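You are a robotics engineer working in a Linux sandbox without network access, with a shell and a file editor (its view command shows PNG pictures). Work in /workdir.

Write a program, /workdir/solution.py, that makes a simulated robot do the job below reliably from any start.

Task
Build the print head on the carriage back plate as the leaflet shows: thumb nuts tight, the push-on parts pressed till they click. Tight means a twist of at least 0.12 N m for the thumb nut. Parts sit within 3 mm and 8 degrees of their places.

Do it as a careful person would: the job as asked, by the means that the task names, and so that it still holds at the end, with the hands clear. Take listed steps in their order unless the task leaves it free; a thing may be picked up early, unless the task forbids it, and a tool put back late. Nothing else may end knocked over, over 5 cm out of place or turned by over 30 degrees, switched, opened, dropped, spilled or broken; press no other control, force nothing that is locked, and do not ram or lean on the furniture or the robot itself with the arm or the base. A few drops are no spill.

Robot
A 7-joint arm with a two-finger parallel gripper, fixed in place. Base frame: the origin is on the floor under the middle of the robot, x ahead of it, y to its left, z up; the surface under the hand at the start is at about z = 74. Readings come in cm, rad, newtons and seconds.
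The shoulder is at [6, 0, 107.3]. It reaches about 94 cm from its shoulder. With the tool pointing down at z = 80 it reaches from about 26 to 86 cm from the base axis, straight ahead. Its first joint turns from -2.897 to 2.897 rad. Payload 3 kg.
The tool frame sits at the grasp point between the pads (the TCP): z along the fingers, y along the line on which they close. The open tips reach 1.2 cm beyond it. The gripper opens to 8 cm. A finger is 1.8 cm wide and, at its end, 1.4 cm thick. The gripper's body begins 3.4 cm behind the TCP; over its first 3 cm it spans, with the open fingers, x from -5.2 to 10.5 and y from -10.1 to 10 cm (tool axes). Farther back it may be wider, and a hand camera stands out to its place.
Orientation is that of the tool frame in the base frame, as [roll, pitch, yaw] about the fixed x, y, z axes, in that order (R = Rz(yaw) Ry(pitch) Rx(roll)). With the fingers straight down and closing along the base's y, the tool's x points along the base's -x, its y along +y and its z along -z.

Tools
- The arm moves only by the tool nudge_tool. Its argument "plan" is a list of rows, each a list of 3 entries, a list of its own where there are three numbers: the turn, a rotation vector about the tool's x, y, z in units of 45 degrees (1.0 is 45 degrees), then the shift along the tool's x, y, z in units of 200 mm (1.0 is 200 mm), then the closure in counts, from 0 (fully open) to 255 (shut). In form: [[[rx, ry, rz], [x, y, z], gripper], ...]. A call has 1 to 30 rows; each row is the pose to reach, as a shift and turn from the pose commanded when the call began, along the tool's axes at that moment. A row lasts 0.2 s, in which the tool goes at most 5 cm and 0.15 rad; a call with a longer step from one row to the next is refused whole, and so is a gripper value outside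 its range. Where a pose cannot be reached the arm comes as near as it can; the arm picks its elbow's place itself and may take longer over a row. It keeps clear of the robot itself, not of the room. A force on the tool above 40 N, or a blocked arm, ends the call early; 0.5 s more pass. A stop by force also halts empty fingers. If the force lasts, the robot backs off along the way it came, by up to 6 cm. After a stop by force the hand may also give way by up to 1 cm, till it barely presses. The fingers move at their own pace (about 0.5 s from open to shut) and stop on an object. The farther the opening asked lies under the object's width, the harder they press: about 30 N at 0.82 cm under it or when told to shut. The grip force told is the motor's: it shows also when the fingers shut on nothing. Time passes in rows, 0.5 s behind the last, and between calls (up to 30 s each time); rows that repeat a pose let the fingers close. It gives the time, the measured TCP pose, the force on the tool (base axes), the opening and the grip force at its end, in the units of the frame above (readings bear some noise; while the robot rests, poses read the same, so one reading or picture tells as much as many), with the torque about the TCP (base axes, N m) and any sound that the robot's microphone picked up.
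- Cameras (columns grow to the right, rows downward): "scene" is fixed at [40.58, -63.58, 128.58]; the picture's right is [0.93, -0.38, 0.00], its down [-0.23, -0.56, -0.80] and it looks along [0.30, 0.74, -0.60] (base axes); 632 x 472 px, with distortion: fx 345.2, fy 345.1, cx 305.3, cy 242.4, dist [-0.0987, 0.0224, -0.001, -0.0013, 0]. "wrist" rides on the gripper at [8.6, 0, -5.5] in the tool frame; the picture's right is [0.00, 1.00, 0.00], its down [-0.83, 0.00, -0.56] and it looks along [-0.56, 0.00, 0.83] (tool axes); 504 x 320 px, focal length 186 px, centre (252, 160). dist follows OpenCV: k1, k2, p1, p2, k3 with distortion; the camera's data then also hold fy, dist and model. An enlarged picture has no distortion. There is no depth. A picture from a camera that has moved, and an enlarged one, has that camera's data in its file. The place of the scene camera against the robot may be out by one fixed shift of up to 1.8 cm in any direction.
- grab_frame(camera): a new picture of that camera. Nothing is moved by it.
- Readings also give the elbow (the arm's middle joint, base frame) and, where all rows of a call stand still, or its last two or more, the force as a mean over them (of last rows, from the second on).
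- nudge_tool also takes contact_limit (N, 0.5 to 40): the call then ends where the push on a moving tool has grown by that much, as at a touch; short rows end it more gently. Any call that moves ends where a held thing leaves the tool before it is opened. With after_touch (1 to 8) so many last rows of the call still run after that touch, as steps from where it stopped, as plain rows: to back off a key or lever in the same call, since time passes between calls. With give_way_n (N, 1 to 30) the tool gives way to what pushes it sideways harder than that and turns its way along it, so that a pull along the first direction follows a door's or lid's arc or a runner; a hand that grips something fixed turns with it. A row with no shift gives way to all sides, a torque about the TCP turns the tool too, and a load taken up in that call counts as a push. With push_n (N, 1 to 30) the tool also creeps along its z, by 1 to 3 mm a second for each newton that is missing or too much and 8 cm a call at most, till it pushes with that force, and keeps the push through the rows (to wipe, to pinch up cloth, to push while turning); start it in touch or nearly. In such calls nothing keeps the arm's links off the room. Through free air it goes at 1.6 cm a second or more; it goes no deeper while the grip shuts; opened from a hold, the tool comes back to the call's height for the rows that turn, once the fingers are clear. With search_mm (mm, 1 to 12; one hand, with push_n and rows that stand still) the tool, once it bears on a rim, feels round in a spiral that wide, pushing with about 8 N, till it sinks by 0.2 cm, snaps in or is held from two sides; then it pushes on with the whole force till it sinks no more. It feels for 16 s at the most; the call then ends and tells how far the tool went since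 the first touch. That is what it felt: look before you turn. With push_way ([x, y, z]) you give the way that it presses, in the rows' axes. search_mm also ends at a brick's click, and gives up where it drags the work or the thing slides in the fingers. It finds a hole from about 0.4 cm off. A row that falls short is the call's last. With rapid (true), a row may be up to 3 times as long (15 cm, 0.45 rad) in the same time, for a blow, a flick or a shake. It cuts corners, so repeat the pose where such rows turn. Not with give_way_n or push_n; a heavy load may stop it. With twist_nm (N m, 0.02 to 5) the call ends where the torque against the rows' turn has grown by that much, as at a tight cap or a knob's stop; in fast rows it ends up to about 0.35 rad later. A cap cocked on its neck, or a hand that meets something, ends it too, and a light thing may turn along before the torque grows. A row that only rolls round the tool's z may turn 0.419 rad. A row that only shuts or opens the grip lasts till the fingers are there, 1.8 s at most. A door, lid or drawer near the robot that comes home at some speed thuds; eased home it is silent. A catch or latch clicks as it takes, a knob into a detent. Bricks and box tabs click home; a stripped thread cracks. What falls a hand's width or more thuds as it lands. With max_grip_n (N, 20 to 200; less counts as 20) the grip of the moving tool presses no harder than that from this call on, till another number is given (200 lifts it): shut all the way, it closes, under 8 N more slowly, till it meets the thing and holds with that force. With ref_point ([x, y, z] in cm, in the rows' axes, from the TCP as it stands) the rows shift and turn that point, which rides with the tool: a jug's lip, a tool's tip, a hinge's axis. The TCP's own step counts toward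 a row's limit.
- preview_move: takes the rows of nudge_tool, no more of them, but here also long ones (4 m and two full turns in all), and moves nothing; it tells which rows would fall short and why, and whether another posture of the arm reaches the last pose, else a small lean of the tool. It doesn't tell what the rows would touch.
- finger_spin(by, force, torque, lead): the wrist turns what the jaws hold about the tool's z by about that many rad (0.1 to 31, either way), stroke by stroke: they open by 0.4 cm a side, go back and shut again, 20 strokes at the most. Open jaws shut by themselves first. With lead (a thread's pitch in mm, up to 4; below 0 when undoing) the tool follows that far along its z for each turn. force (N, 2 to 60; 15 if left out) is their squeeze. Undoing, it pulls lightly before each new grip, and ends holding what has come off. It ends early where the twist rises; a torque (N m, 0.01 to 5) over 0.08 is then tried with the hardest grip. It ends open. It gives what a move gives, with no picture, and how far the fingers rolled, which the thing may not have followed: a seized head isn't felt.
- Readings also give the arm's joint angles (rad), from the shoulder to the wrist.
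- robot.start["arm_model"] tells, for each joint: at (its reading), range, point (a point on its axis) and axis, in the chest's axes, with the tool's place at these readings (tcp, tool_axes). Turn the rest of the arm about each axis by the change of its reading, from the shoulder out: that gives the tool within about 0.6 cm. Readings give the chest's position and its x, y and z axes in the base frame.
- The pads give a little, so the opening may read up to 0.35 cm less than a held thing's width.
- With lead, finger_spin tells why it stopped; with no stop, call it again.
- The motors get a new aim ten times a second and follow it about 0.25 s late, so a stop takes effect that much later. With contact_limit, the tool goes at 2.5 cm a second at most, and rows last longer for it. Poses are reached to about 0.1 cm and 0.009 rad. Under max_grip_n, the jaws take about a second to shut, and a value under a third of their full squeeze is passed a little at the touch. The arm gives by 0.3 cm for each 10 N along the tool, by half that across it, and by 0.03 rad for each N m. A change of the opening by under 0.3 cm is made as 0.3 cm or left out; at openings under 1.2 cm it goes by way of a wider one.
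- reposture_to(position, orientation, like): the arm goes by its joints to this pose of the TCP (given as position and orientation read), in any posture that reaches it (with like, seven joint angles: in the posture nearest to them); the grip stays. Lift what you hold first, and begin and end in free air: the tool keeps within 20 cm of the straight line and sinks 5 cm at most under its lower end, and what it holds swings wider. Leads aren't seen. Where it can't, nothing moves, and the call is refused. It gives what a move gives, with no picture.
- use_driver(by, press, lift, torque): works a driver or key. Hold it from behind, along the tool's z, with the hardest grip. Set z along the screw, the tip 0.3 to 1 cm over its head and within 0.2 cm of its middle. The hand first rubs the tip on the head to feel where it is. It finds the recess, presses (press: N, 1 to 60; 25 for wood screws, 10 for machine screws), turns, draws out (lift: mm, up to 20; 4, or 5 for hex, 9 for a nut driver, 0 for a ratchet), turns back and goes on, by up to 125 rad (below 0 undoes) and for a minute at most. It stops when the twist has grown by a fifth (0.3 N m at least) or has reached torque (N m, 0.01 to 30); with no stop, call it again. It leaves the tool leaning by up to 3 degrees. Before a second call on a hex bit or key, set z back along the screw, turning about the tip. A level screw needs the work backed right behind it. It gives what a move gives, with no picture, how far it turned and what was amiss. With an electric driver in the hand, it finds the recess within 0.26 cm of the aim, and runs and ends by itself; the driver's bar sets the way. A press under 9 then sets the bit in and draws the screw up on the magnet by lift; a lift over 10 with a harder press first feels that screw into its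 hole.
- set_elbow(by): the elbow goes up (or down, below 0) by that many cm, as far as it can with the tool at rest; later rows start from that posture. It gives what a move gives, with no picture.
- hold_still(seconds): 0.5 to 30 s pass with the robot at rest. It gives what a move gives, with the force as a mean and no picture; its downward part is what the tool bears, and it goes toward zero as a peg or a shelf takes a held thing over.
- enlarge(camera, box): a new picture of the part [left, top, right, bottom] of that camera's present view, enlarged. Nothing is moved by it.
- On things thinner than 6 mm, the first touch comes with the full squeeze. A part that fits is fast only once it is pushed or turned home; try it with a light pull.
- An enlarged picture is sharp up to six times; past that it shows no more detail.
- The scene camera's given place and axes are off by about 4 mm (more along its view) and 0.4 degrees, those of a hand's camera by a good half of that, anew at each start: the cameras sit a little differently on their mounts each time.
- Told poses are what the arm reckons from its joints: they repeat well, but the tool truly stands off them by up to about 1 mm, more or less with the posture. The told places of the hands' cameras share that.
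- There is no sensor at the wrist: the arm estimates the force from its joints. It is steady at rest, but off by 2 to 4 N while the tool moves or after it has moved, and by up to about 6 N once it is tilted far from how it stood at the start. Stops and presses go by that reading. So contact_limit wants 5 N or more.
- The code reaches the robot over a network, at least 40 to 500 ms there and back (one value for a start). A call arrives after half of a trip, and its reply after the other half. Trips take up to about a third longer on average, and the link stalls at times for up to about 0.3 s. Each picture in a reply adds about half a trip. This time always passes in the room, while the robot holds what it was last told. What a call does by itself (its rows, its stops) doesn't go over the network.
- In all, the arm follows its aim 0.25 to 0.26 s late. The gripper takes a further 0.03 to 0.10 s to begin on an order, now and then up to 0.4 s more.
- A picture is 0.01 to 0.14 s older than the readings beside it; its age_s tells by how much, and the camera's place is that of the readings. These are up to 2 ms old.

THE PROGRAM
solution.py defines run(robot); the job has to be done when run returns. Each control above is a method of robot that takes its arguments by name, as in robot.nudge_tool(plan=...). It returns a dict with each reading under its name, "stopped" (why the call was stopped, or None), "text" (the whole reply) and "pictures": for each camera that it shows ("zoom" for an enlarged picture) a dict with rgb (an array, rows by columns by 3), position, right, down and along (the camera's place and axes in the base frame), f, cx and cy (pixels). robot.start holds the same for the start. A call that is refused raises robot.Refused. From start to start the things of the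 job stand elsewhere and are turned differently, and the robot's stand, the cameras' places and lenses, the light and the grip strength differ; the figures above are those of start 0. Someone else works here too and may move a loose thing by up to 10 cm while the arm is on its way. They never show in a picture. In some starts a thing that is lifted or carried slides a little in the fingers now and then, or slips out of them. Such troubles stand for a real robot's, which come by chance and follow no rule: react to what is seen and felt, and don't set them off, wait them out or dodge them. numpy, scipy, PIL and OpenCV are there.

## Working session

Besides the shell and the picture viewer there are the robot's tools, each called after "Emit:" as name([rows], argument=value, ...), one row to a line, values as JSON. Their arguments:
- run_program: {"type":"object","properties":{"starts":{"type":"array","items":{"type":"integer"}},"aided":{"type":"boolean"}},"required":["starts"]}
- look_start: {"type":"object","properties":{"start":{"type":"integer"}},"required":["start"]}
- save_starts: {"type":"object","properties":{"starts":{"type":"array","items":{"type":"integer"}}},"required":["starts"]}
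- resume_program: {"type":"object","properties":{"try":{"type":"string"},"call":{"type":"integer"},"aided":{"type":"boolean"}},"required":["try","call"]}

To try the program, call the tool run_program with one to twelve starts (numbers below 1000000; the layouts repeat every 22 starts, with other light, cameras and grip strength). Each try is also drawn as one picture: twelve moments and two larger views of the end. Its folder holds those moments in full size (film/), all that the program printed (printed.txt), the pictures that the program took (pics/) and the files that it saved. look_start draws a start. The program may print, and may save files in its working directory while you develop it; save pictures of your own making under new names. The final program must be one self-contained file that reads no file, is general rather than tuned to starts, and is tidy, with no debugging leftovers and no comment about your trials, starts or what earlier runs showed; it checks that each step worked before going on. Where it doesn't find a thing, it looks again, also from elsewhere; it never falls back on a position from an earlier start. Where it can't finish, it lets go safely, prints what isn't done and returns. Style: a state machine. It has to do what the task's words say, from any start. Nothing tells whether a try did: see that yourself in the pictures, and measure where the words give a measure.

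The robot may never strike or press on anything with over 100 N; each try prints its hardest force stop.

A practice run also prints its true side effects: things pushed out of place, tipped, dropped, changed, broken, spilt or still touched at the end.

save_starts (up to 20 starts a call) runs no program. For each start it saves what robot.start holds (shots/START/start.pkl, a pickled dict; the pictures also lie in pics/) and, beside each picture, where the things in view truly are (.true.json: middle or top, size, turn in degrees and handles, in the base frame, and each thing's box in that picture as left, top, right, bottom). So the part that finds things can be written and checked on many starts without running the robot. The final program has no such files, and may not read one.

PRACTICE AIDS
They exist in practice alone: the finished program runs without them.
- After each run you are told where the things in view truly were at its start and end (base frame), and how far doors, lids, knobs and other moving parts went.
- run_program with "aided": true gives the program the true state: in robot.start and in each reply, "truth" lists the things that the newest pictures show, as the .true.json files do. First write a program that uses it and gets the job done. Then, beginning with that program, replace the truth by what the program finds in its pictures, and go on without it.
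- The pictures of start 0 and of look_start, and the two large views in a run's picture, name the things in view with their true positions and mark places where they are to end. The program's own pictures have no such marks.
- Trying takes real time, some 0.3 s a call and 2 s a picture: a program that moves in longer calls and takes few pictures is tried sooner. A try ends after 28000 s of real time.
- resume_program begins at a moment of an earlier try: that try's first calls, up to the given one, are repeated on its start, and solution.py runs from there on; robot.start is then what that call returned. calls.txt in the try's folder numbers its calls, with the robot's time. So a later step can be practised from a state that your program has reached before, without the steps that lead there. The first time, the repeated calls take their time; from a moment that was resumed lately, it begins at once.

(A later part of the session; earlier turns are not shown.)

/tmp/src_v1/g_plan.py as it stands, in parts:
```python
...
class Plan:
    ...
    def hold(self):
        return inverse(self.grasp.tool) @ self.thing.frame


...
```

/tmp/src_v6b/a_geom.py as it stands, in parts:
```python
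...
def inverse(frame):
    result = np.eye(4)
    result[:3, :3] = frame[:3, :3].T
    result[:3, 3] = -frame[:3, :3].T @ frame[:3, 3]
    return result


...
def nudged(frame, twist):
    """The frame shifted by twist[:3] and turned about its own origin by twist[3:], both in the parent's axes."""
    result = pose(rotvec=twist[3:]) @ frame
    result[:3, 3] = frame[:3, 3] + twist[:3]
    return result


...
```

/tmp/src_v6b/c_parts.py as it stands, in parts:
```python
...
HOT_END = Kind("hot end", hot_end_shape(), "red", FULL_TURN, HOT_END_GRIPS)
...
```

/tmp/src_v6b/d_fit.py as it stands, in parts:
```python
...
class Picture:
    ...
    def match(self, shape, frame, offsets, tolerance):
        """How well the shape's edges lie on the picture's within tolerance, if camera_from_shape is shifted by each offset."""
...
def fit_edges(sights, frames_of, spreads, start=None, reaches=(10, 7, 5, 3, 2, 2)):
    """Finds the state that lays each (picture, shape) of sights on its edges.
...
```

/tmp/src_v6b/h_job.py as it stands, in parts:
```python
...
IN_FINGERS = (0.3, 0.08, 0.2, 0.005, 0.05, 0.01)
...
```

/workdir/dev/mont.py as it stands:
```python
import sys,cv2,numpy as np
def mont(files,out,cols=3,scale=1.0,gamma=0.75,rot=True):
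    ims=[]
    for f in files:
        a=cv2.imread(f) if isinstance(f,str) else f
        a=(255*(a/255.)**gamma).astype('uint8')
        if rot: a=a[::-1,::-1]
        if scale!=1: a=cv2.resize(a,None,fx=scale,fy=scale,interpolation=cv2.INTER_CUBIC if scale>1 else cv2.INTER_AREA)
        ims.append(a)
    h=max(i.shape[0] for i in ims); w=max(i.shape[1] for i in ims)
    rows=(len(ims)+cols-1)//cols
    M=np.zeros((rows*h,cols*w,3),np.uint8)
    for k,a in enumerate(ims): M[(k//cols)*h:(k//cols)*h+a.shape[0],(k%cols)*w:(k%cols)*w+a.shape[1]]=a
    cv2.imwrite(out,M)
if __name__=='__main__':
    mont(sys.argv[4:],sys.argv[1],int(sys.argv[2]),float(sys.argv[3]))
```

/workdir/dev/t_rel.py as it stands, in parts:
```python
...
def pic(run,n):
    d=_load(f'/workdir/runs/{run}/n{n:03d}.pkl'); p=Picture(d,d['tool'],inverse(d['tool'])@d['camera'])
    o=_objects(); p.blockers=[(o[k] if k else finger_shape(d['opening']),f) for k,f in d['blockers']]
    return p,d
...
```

```bash
cd /workdir && cat > dev/t_checkz.py <<'E'
import glob,re,sys,collections,numpy as np
D=collections.defaultdict(list)
for f in sorted(glob.glob('/workdir/runs/*/log.txt')):
    run=f.split('/')[-2]
    if run[:3]<sys.argv[1]: continue
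    for l in open(f):
        m=re.match(r'\d+ CHECK ([a-z ]+) ([\d.]+) \[.*?\] \[(.*?)\] (#\d+)',l)
        if m and float(m.group(2))>.45:
            v=[float(x) for x in m.group(3).split()]
            if m.group(1)=='thumb nut' and v[2]>.35: continue
            D[m.group(1)].append((v[2],float(m.group(2)),np.hypot(v[3],v[4]),run[1:3]+'_'+run[9:]+m.group(4)))
for k,v in D.items():
    v.sort(); print(k,len(v),'min',v[0][0],'med',v[len(v)//2][0],'tilt max %.3f'%max(x[2] for x in v),'top',' '.join(f'{z:.2f}({s:.2f}){r}' for z,s,t,r in v[::-1][:11 if k=='hot end' else 5]))
E
python3 dev/t_checkz.py 020; grep -h "jig \[" runs/02[0-7]*/log.txt | awk '{print $5}' | sort | uniq -c | paste -sd' '
```

```text
spacer 139 min -0.08 med 0.1 tilt max 0.016 top 2.68(0.89)20_10#30 2.62(0.95)24_16#30 2.57(0.86)27_7#19 2.54(0.89)25_19#19 2.53(0.96)24_18#25
wheel 141 min -0.1 med -0.01 tilt max 0.020 top 1.58(0.95)20_5#58 1.56(0.97)21_10#50 1.56(0.97)20_11#42 1.55(0.98)20_2#43 1.55(0.97)26_2#64
front plate 28 min -0.06 med -0.01 tilt max 0.007 top 0.03(0.87)25_19#97 0.03(0.85)24_18#69 0.01(0.86)24_16#58 -0.00(0.86)20_8#59 -0.00(0.84)24_14#69
thumb nut 79 min -0.01 med 0.09 tilt max 0.010 top 0.19(0.94)20_11#65 0.19(0.91)21_14#86 0.16(0.96)24_14#74 0.16(0.93)20_7#79 0.14(0.89)24_17#75
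hot end 34 min -0.1 med 0.0 tilt max 0.027 top 0.59(0.54)27_3#102 0.44(0.54)24_14#109 0.43(0.59)24_14#105 0.30(0.58)24_14#101 0.28(0.53)27_3#100 0.25(0.53)24_14#107 0.22(0.52)24_14#103 0.21(0.62)27_3#98 0.10(0.62)21_9#96 0.09(0.81)21_10#104 0.07(0.85)26_19#146
clamp 33 min -0.03 med 0.02 tilt max 0.031 top 0.14(0.93)27_3#187 0.14(0.93)27_4#128 0.14(0.90)26_2#118 0.14(0.82)26_11#117 0.14(0.82)26_13#147
yellow duct 21 min 0.0 med 0.07 tilt max 0.014 top 0.12(0.99)24_10#131 0.12(0.94)20_7#106 0.12(0.93)24_17#104 0.11(0.94)20_11#104 0.09(0.94)27_7#121
green duct 21 min -0.06 med 0.03 tilt max 0.013 top 0.11(0.99)24_17#109 0.10(0.95)26_19#180 0.09(0.96)24_16#107 0.08(0.96)20_7#113 0.07(0.97)24_18#116
shroud 21 min -0.05 med 0.01 tilt max 0.009 top 0.08(0.91)24_17#114 0.08(0.87)21_9#124 0.06(0.87)24_10#141 0.04(0.89)26_19#185 0.03(0.89)27_4#164
fan 32 min -0.11 med -0.01 tilt max 0.012 top 0.05(0.92)24_17#119 0.04(0.87)20_2#137 0.04(0.85)20_2#135 0.02(0.89)27_4#169 0.01(0.90)27_7#156
guard 20 min -0.07 med 0.03 tilt max 0.005 top 0.10(0.96)24_17#124 0.09(0.96)20_11#134 0.09(0.95)26_11#148 0.06(0.96)24_16#122 0.06(0.96)25_16#148
      1 73.98]       6 73.99]       1 74.00]       6 74.01]       3 74.03]       2 74.04]       5 74.05]       7 74.06]       2 74.07]       1 74.08]       2 74.10]       1 74.16]
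```

```bash
cd /workdir && sed -i "s/if m.group(1)=='thumb nut' and v\[2\]>.35: continue/if m.group(1)!='hot end' and v[2]>.35: continue/" dev/t_checkz.py && python3 dev/t_checkz.py 020 | head -4; grep -A6 "CHECK spacer.* 2\.[56]" runs/024_start16/log.txt | cut -c1-150; grep -B3 -A4 "CHECK hot end" runs/021_start9/log.txt | cut -c1-150;  grep -A3 "#65" runs/020_start11/log.txt | cut -c1-200; python3 dev/mont.py /tmp/m.png 3 1.0 runs/027_start3/n098.jpg runs/024_start14/n101.jpg runs/021_start9/n096.jpg runs/027_start3/n095.jpg runs/024_start14/n098.jpg runs/024_start14/n099.jpg
```

```text
spacer 130 min -0.08 med 0.08 tilt max 0.016 top 0.20(0.81)27_6#16 0.19(0.59)21_9#25 0.18(0.80)21_10#22 0.18(0.79)21_10#36 0.18(0.78)20_7#13
wheel 116 min -0.1 med -0.02 tilt max 0.015 top 0.09(0.95)25_19#71 0.09(0.93)20_11#54 0.08(0.95)26_11#67 0.07(0.93)20_11#49 0.06(0.95)20_2#33
front plate 28 min -0.06 med -0.01 tilt max 0.007 top 0.03(0.87)25_19#97 0.03(0.85)24_18#69 0.01(0.86)24_16#58 -0.00(0.86)20_8#59 -0.00(0.84)24_14#69
thumb nut 79 min -0.01 med 0.09 tilt max 0.010 top 0.19(0.94)20_11#65 0.19(0.91)21_14#86 0.16(0.96)24_14#74 0.16(0.93)20_7#79 0.14(0.89)24_17#75
127 CHECK spacer 0.95 [99.00] [-.05 -.10 2.62 .007 -.000 -.000] #30
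130 push touch [.03 -.02 2.52 .003 -.000 .002]  row 9: touch
133 push 14 [-.01 .03 .00 .003 -.000 .002] [-1.50 .80 1.40]  
135 base back plate 0.89 [64.00] [-.03 -.03 -.00 -.000 -.000 .000] #31
135 CHECK spacer 0.88 [96.00] [-.05 -.10 .12 .003 -.005 .000] #32
-- call 97 real 125
135 approach wheel [44.29 30.32 74.50] seat [-.00 .00 1.00] 1.57 0.00 0 1.40
810 over [-.05 .06 .01 -.005 .002 .002]
814 lower 0.10 of 1.30 [.02 .02 .10 .005 -.007 .002] [-1.30 -1.10 6.70]  
816 base front plate 0.75 [428.00] [.02 -.03 -.03 -.000 .000 -.005] #95
816 CHECK hot end 0.62 [732.00] [-.00 .04 .10 -.001 .002 .006] #96
-- call 405 real 1567
816 approach clamp [46.31 61.47 74.47] shift [-.00 1.00 .00] 1.39 0.00 0 1.40
821 close look 0.90 [.18 -.15 .02 -.001 .001 -.007] #97
826 gripped 2.54 40.50 [-.02 .04 .01 -.002 .002 .001]
316 CHECK thumb nut 0.94 [140.00] [.08 -.03 .19 .000 -.003 .000] #65
320 stroke 0.16 1.83 1 1.88 [-3.10 .30 -.40] [.05 -.28 -.04]  row 9: the torque grew by the amount asked
325 stroke 0.16 0.43 2 1.88 [-1.70 .20 -1.20] [.13 -.10 -.06]  row 6: the torque grew by the amount asked
327 base back plate 0.00 [.00] [-.24 -.24 .00 .000 .000 .000] #66
```

View /tmp/m.png

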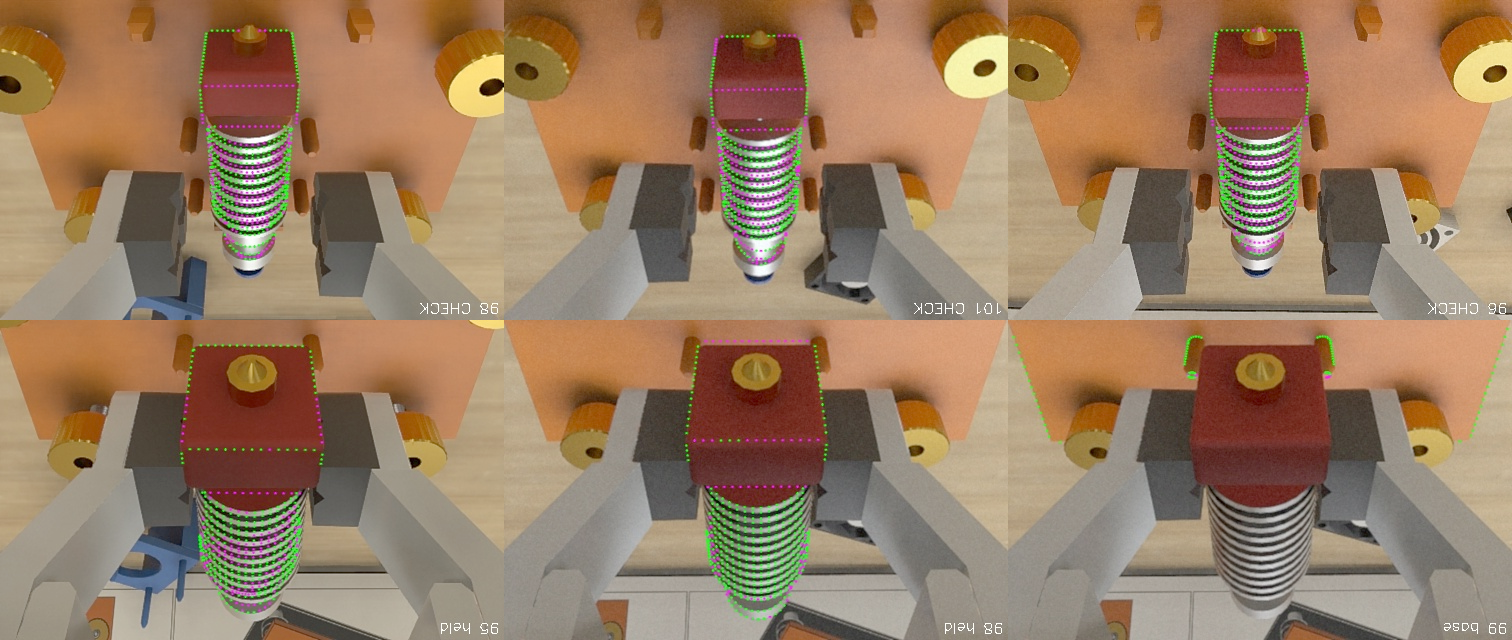

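```bash
cd /workdir && cat > /tmp/t.py <<'E'
__name__='x'
exec(open('/workdir/dev/t_rel.py').read())
import collections
C=collections.defaultdict(list)
for f in sorted(glob.glob('/workdir/runs/02[0-9]*/log.txt')):
    run=f.split('/')[-2]; L=[l for l in open(f)]; kind=None
    for i,l in enumerate(L):
        w=l.split()
        if len(w)<3: continue
        if w[1]=='approach': kind=l.split(' [')[0].split(' ',2)[2]; seat='seat' in w
        if w[1]=='held' and seat and L[i+1].split()[1]=='base':
            m=re.match(r'\d+ base [a-z ]+ ([\d.]+) \[(.*?)\] \[(.*?)\]',L[i+1]); v=[float(x) for x in m.group(3).split()]
            C[kind].append((float(m.group(2)),np.hypot(v[0],v[1])))
            if kind!='hot end': continue
            p,d=pic(run,int(w[-1][1:])); hold=inverse(p.tool)@d['things'][0][1]; back=inverse(p.camera)@p.tool
            tw=np.array([float(x) for x in l.split('[')[1].split(']')[0].split()]); h0=nudged(hold,-tw)
            fit=fit_edges([(p,HOT_END.shape)],lambda s:[back@nudged(h0,s)],IN_FINGERS,reaches=(8,6,4,3,2,2))
            fit2=fit_edges([(p,HOT_END.shape)],lambda s:[back@nudged(h0,s)],(.05,.05,.03,.003,.004,.005),reaches=(5,4,3,2,2))
            chk=[x for x in L[i:i+12] if 'CHECK' in x][:1]
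            print(run,'neckside' if hold[0,1]>0 else 'nozzle  ',w[2],tw[[0,2,4]],'| %.2f'%fit.share,fit.state[[0,2,4]],'| %.2f'%fit2.share,fit2.state[[0,2,4]],'base',m.group(2),v[:2],chk and chk[0].split()[4])
for k,v in C.items(): print(k,np.percentile(np.array(v),[0,50,90,100],axis=0).T.round(2).tolist())
E
python3 /tmp/t.py
```

```text
020_start11 neckside 0.83 [ 0.01 -0.01  0.  ] | 0.84 [ 0.01 -0.01 -0.  ] | 0.83 [ 0.   -0.01 -0.  ] base 433.00 [-0.01, -0.01] 0.79
020_start2 neckside 0.87 [ 0.   -0.03 -0.  ] | 0.87 [ 0.   -0.03 -0.  ] | 0.87 [-0.   -0.03 -0.  ] base 436.00 [-0.04, -0.02] 0.85
020_start5 neckside 0.85 [-0.62 -0.01  0.  ] | 0.61 [-0.2   0.09 -0.01] | 0.59 [ 0.    0.01 -0.  ] base 432.00 [-0.05, 0.03] []
020_start5 neckside 0.85 [-0.  0.  0.] | 0.85 [-0.  0. -0.] | 0.85 [ 0. -0.  0.] base 426.00 [0.11, -0.04] []
020_start5 neckside 0.86 [ 0. -0.  0.] | 0.86 [-0.  0. -0.] | 0.86 [-0.  0.  0.] base 422.00 [-0.02, 0.04] []
020_start5 neckside 0.86 [0. 0. 0.] | 0.86 [ 0. -0.  0.] | 0.86 [-0.  0.  0.] base 413.00 [0.05, -0.03] []
020_start5 neckside 0.86 [-0. -0.  0.] | 0.86 [-0.  0. -0.] | 0.86 [ 0. -0.  0.] base 432.00 [-0.04, -0.0] []
020_start5 neckside 0.85 [-0.  0.  0.] | 0.85 [ 0. -0. -0.] | 0.85 [ 0. -0.  0.] base 420.00 [-0.02, 0.01] []
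020_start5 neckside 0.85 [ 0.03 -0.04 -0.  ] | 0.85 [ 0.03 -0.04 -0.  ] | 0.86 [ 0.01 -0.03 -0.  ] base 444.00 [0.01, 0.05] 0.82
020_start7 neckside 0.86 [-0.04 -0.01 -0.  ] | 0.86 [-0.04 -0.01 -0.  ] | 0.86 [-0.03 -0.01  0.  ] base 432.00 [-0.02, 0.05] 0.80
020_start8 nozzle   0.81 [-0.03  0.02 -0.  ] | 0.81 [-0.03  0.02 -0.  ] | 0.80 [-0.01  0.01 -0.  ] base 85.00 [0.01, -0.06] 0.87
021_start10 nozzle   0.84 [-0.02 -0.   -0.  ] | 0.83 [-0.02 -0.   -0.  ] | 0.83 [-0.01 -0.   -0.  ] base 106.00 [0.03, 0.02] 0.81
021_start12 neckside 0.78 [ 0.02 -0.06 -0.  ] | 0.78 [ 0.02 -0.06 -0.  ] | 0.76 [ 0.01 -0.05 -0.  ] base 548.00 [-0.08, -0.02] 0.81
021_start13 nozzle   0.84 [-0.03 -0.02 -0.  ] | 0.69 [-0.13  0.08  0.02] | 0.85 [-0.03 -0.02 -0.  ] base 103.00 [-0.0, -0.11] 0.88
021_start14 nozzle   0.82 [0.02 0.02 0.  ] | 0.82 [0.03 0.02 0.  ] | 0.82 [0.02 0.02 0.  ] base 104.00 [0.07, 0.03] 0.85
021_start9 nozzle   0.71 [-0.34  0.08  0.01] | 0.70 [-0.17  0.08  0.02] | 0.76 [-0.04 -0.01  0.  ] base 124.00 [0.01, -0.0] 0.62
024_start10 nozzle   0.84 [-0.12 -0.01  0.  ] | 0.74 [-0.08  0.04 -0.  ] | 0.74 [-0.    0.01  0.  ] base 122.00 [0.03, 0.02] 0.82
024_start14 nozzle   0.83 [-0.05  0.03 -0.  ] | 0.83 [-0.03  0.02  0.  ] | 0.82 [-0.01  0.01  0.  ] base 101.00 [0.07, -0.04] 0.58
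024_start14 nozzle   0.82 [-0.04  0.02  0.  ] | 0.81 [-0.03  0.01  0.  ] | 0.83 [-0.01  0.01  0.  ] base 106.00 [0.07, 0.03] 0.85
024_start15 nozzle   0.87 [0.   0.02 0.  ] | 0.87 [-0.    0.02  0.  ] | 0.88 [0.   0.02 0.  ] base 107.00 [0.01, -0.02] 0.89
024_start16 nozzle   0.84 [0.01 0.   0.  ] | 0.83 [ 0.01 -0.    0.  ] | 0.84 [0. 0. 0.] base 105.00 [0.06, 0.0] 0.87
024_start17 nozzle   0.85 [ 0.05 -0.01  0.  ] | 0.85 [ 0.05 -0.01  0.  ] | 0.85 [ 0.03 -0.    0.  ] base 88.00 [0.01, -0.02] 0.88
024_start18 neckside 0.80 [ 0.01 -0.01  0.  ] | 0.80 [ 0.01 -0.01  0.  ] | 0.80 [ 0.   -0.01  0.  ] base 557.00 [-0.01, 0.07] 0.84
025_start13 nozzle   0.76 [-0.03  0.06 -0.01] | 0.85 [-0.03 -0.01 -0.  ] | 0.86 [-0.02 -0.01 -0.  ] base 99.00 [-0.02, -0.09] 0.85
025_start16 nozzle   0.84 [ 0.    0.02 -0.  ] | 0.84 [ 0.    0.02 -0.  ] | 0.84 [ 0.01  0.02 -0.  ] base 101.00 [0.02, -0.01] 0.87
026_start11 neckside 0.78 [ 0.04 -0.   -0.  ] | 0.78 [ 0.04 -0.   -0.  ] | 0.78 [ 0.04  0.   -0.  ] base 558.00 [0.04, 0.02] 0.79
026_start13 nozzle   0.85 [-0.03  0.    0.  ] | 0.84 [-0.03 -0.    0.  ] | 0.85 [-0.02 -0.    0.  ] base 105.00 [0.04, -0.0] 0.86
026_start19 neckside 0.81 [0.05 0.   0.  ] | 0.81 [ 0.05 -0.    0.  ] | 0.81 [0.04 0.   0.  ] base 549.00 [-0.08, 0.05] 0.85
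026_start2 neckside 0.83 [-0.01 -0.03  0.  ] | 0.83 [-0.01 -0.03  0.  ] | 0.82 [-0.01 -0.03  0.  ] base 544.00 [0.01, -0.03] 0.85
027_start0 nozzle   0.82 [-0.03  0.01  0.  ] | 0.82 [-0.02  0.01  0.  ] | 0.81 [-0.01  0.    0.  ] base 107.00 [0.02, -0.0] 0.84
027_start3 nozzle   0.69 [-0.14  0.11  0.03] | 0.73 [-0.04  0.05 -0.01] | 0.74 [ 0.03  0.02 -0.  ] base 106.00 [0.03, 0.04] 0.62
027_start3 nozzle   0.82 [ 0.03 -0.05  0.  ] | 0.76 [ 0.02  0.02 -0.  ] | 0.76 [ 0.03  0.02 -0.  ] base 99.00 [0.01, 0.06] 0.86
027_start4 nozzle   0.85 [-0.07  0.02  0.  ] | 0.85 [-0.06  0.01  0.  ] | 0.86 [-0.04  0.    0.  ] base 106.00 [0.03, -0.01] 0.89
027_start7 neckside 0.81 [ 0.01 -0.01  0.  ] | 0.81 [ 0.01 -0.01  0.  ] | 0.80 [ 0.   -0.01  0.  ] base 547.00 [-0.09, 0.11] 0.82
spacer [[46.0, 50.0, 84.2, 140.0], [0.0, 0.05, 0.13, 0.17]]
wheel [[44.0, 50.0, 90.9, 102.0], [0.01, 0.07, 0.13, 0.23]]
front plate [[0.0, 5.5, 94.4, 100.0], [0.03, 0.34, 0.41, 0.48]]
thumb nut [[34.0, 34.0, 34.0, 34.0], [0.01, 0.08, 0.14, 0.26]]
hot end [[85.0, 123.0, 547.7, 558.0], [0.01, 0.05, 0.09, 0.14]]
clamp [[211.0, 223.0, 228.0, 261.0], [0.01, 0.04, 0.08, 0.09]]
yellow duct [[119.0, 130.0, 141.0, 148.0], [0.0, 0.05, 0.1, 0.11]]
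green duct [[127.0, 147.0, 150.0, 151.0], [0.01, 0.05, 0.09, 0.11]]
shroud [[125.0, 146.0, 154.0, 156.0], [0.0, 0.05, 0.1, 0.16]]
fan [[186.0, 230.0, 240.0, 248.0], [0.01, 0.07, 0.13, 0.18]]
guard [[52.0, 52.0, 80.1, 83.0], [0.01, 0.04, 0.06, 0.07]]
```

```bash
cd /workdir; wc -l src/*; cat src/a_geom.py src/b_shape.py
```

```text
    86 src/a_geom.py
   123 src/b_shape.py
   368 src/c_parts.py
   182 src/d_fit.py
   251 src/e_find.py
   197 src/f_arm.py
   404 src/g_plan.py
   614 src/h_job.py
  2225 total
import math
from dataclasses import dataclass, replace
from functools import cache, cached_property, lru_cache
from itertools import combinations, product

import cv2
import numpy as np
from scipy import ndimage
from scipy.spatial import ConvexHull
from scipy.spatial.transform import Rotation

# ----------------------------------------------------------------------------------------------
# Rigid poses as 4 x 4 matrices; lengths in cm, angles in rad
# ----------------------------------------------------------------------------------------------

X, Y, Z = np.eye(3)
FULL_TURN = 2 * math.pi


def pose(position=(0, 0, 0), rotvec=(0, 0, 0)):
    result = np.eye(4)
    result[:3, :3] = cv2.Rodrigues(np.array(rotvec, float))[0]
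    result[:3, 3] = position
    return result


def shift(x=0.0, y=0.0, z=0.0):
    return pose((x, y, z))


def turn(axis, angle):
    return pose(rotvec=axis * angle)


def inverse(frame):
    result = np.eye(4)
    result[:3, :3] = frame[:3, :3].T
    result[:3, 3] = -frame[:3, :3].T @ frame[:3, 3]
    return result


def apply(frame, points):
    return np.asarray(points, float) @ frame[:3, :3].T + frame[:3, 3]


def rotvec_of(frame):
    return Rotation.from_matrix(frame[:3, :3]).as_rotvec()


def yaw_of(frame):
    return math.atan2(frame[1, 0], frame[0, 0])


def wrap(angle, period=FULL_TURN):
    return (angle + period / 2) % period - period / 2


def unit(vectors):
    vectors = np.asarray(vectors, float)
    return vectors / np.maximum(np.linalg.norm(vectors, axis=-1, keepdims=True), 1e-12)


def norm(vector):
    return float(np.linalg.norm(vector))


def nudged(frame, twist):
    """The frame shifted by twist[:3] and turned about its own origin by twist[3:], both in the parent's axes."""
    result = pose(rotvec=twist[3:]) @ frame
    result[:3, 3] = frame[:3, 3] + twist[:3]
    return result


def level_change(start, end):
    """The shift along the bench and the turn about z that lead from one pose to nearly the other."""
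    x, y, _, _, _, angle = twist_between(start, end)
    return pose(start[:3, 3] + (x, y, 0), Z * angle) @ shift(*-start[:3, 3])


def direction(heading):
    return np.array([math.cos(heading), math.sin(heading), 0])


def twist_between(start, end):
    return np.concatenate([end[:3, 3] - start[:3, 3], rotvec_of(end @ inverse(start))])


# ----------------------------------------------------------------------------------------------
# Shapes: convex solids that hide things, and the edges by which a part is found in a picture
# ----------------------------------------------------------------------------------------------


class Shape:
    def __init__(self, spacing=0.12, margin=0.03):
        self.spacing = spacing
        self.margin = margin
        self.solids = []
        self.barrels = []
        self.points = np.zeros((0, 3))
        self.tangents = np.zeros((0, 3))

    def _add_edge(self, points, tangents):
        self.points = np.vstack([self.points, points])
        self.tangents = np.vstack([self.tangents, np.broadcast_to(tangents, points.shape)])

    def _along(self, start, end):
        count = max(2, round(norm(np.subtract(end, start)) / self.spacing))
        return np.linspace(start, end, count + 2)[1:-1]

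    def line(self, start, end):
        self._add_edge(self._along(start, end), unit(np.subtract(end, start)))

    def outline(self, corners):
        for start, end in zip(corners, np.roll(corners, -1, axis=0)):
            self.line(start, end)

    @staticmethod
    def spokes(axis, count):
        first = unit(np.cross(axis, X if abs(axis[0]) < 0.9 else Y))
        angles = np.linspace(0, FULL_TURN, count, endpoint=False)[:, None]
        return np.cos(angles) * first + np.sin(angles) * np.cross(axis, first)

    def circle(self, centre, radius, axis=Z):
        spokes = self.spokes(axis, max(20, round(FULL_TURN * radius / self.spacing)))
        self._add_edge(centre + radius * spokes, np.cross(axis, spokes))

    def solid(self, corners, paint=None):
        corners = np.array(corners, float)
        planes = np.unique(ConvexHull(corners).equations.round(6), axis=0)
        self.solids.append((corners, planes, paint))

    def prism(self, lower, upper, paint=None, edges=True):
        self.solid(np.vstack([lower, upper]), paint)
        if edges:
            self.outline(np.array(lower, float))
            self.outline(np.array(upper, float))
            for start, end in zip(lower, upper):
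                self.line(start, end)

    def box(self, xs, ys, zs, paint=None, edges=True):
        self.prism(rectangle(xs, ys, zs[0]), rectangle(xs, ys, zs[1]), paint, edges)

    def barrel(self, start, end, radius, paint=None, end_radius=None, rims=(True, True), sides=True):
        """A cylinder or a cone."""
        start, end = np.array(start, float), np.array(end, float)
        end_radius = radius if end_radius is None else end_radius
        axis = unit(end - start)
        spokes = self.spokes(axis, 16)
        self.solid(np.vstack([start + radius * spokes, end + end_radius * spokes]), paint)
        for wanted, centre, size in zip(rims, (start, end), (radius, end_radius)):
            if wanted:
                self.circle(centre, size, axis)
        if sides:
            self.barrels.append((start, end, radius, end_radius))

    def pin(self, foot, height, radius, tip_radius, taper):
        shoulder, tip = np.add(foot, Z * (height - taper)), np.add(foot, Z * height)
        self.barrel(foot, shoulder, radius, rims=(True, False))
        self.barrel(shoulder, tip, radius, end_radius=tip_radius, rims=(False, True), sides=False)

    def arch(self, outer, inner, depth, underside, top):
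        """The edges of two legs under a bridge; the widths and the depth are taken from the middle."""
        half = [(inner, underside), (inner, 0), (outer, 0), (outer, top)]
        section = half + [(-x, z) for x, z in reversed(half)]
        for y in span(depth):
            self.outline(np.array([(x, y, z) for x, z in section]))
        for x, z in section:
            self.line((x, -depth, z), (x, depth, z))

    def edges_from(self, eye):
        """Points and tangents of the fixed edges and of the barrels' outlines, seen from a point."""
        points, tangents = [self.points], [self.tangents]
        for start, end, radius, end_radius in self.barrels:
            axis, length = unit(end - start), norm(end - start)
            height = (eye - start) @ axis
            outward = eye - start - height * axis
            cosine = (radius + (end_radius - radius) * height / length) / max(norm(outward), 1e-9)
            if abs(cosine) < 0.9:
                for side in (-1, 1):
                    spoke = cosine * unit(outward) + side * math.sqrt(1 - cosine**2) * np.cross(axis, unit(outward))
                    foot, head = start + radius * spoke, end + end_radius * spoke
                    points.append(self._along(foot, head))
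                    tangents.append(np.broadcast_to(unit(head - foot), points[-1].shape))
        return np.vstack(points), np.vstack(tangents)

    def hides(self, points, eye, margin=-0.015):
        """Which of the points are out of sight from the eye."""
        hidden = np.zeros(len(points), bool)
        for _, planes, _ in self.solids:
            at_point = points @ planes[:, :3].T + planes[:, 3] - margin
            rate = (planes[:, :3] @ eye + planes[:, 3] - margin) - at_point
            crossing = -at_point / np.where(np.abs(rate) < 1e-9, 1e-9, rate)
            enters = np.where(rate <= -1e-9, crossing, 0).max(axis=1).clip(min=0)
            leaves = np.where(rate > -1e-9, crossing, 1).min(axis=1).clip(max=1)
            hidden |= enters < leaves
        return hidden

    @property
    def corners(self):
        return np.vstack([corners for corners, _, _ in self.solids])


def rectangle(xs, ys, z):
    return np.array([(xs[0], ys[0], z), (xs[1], ys[0], z), (xs[1], ys[1], z), (xs[0], ys[1], z)], float)


def span(half, middle=0.0):
    return middle - half, middle + half
```

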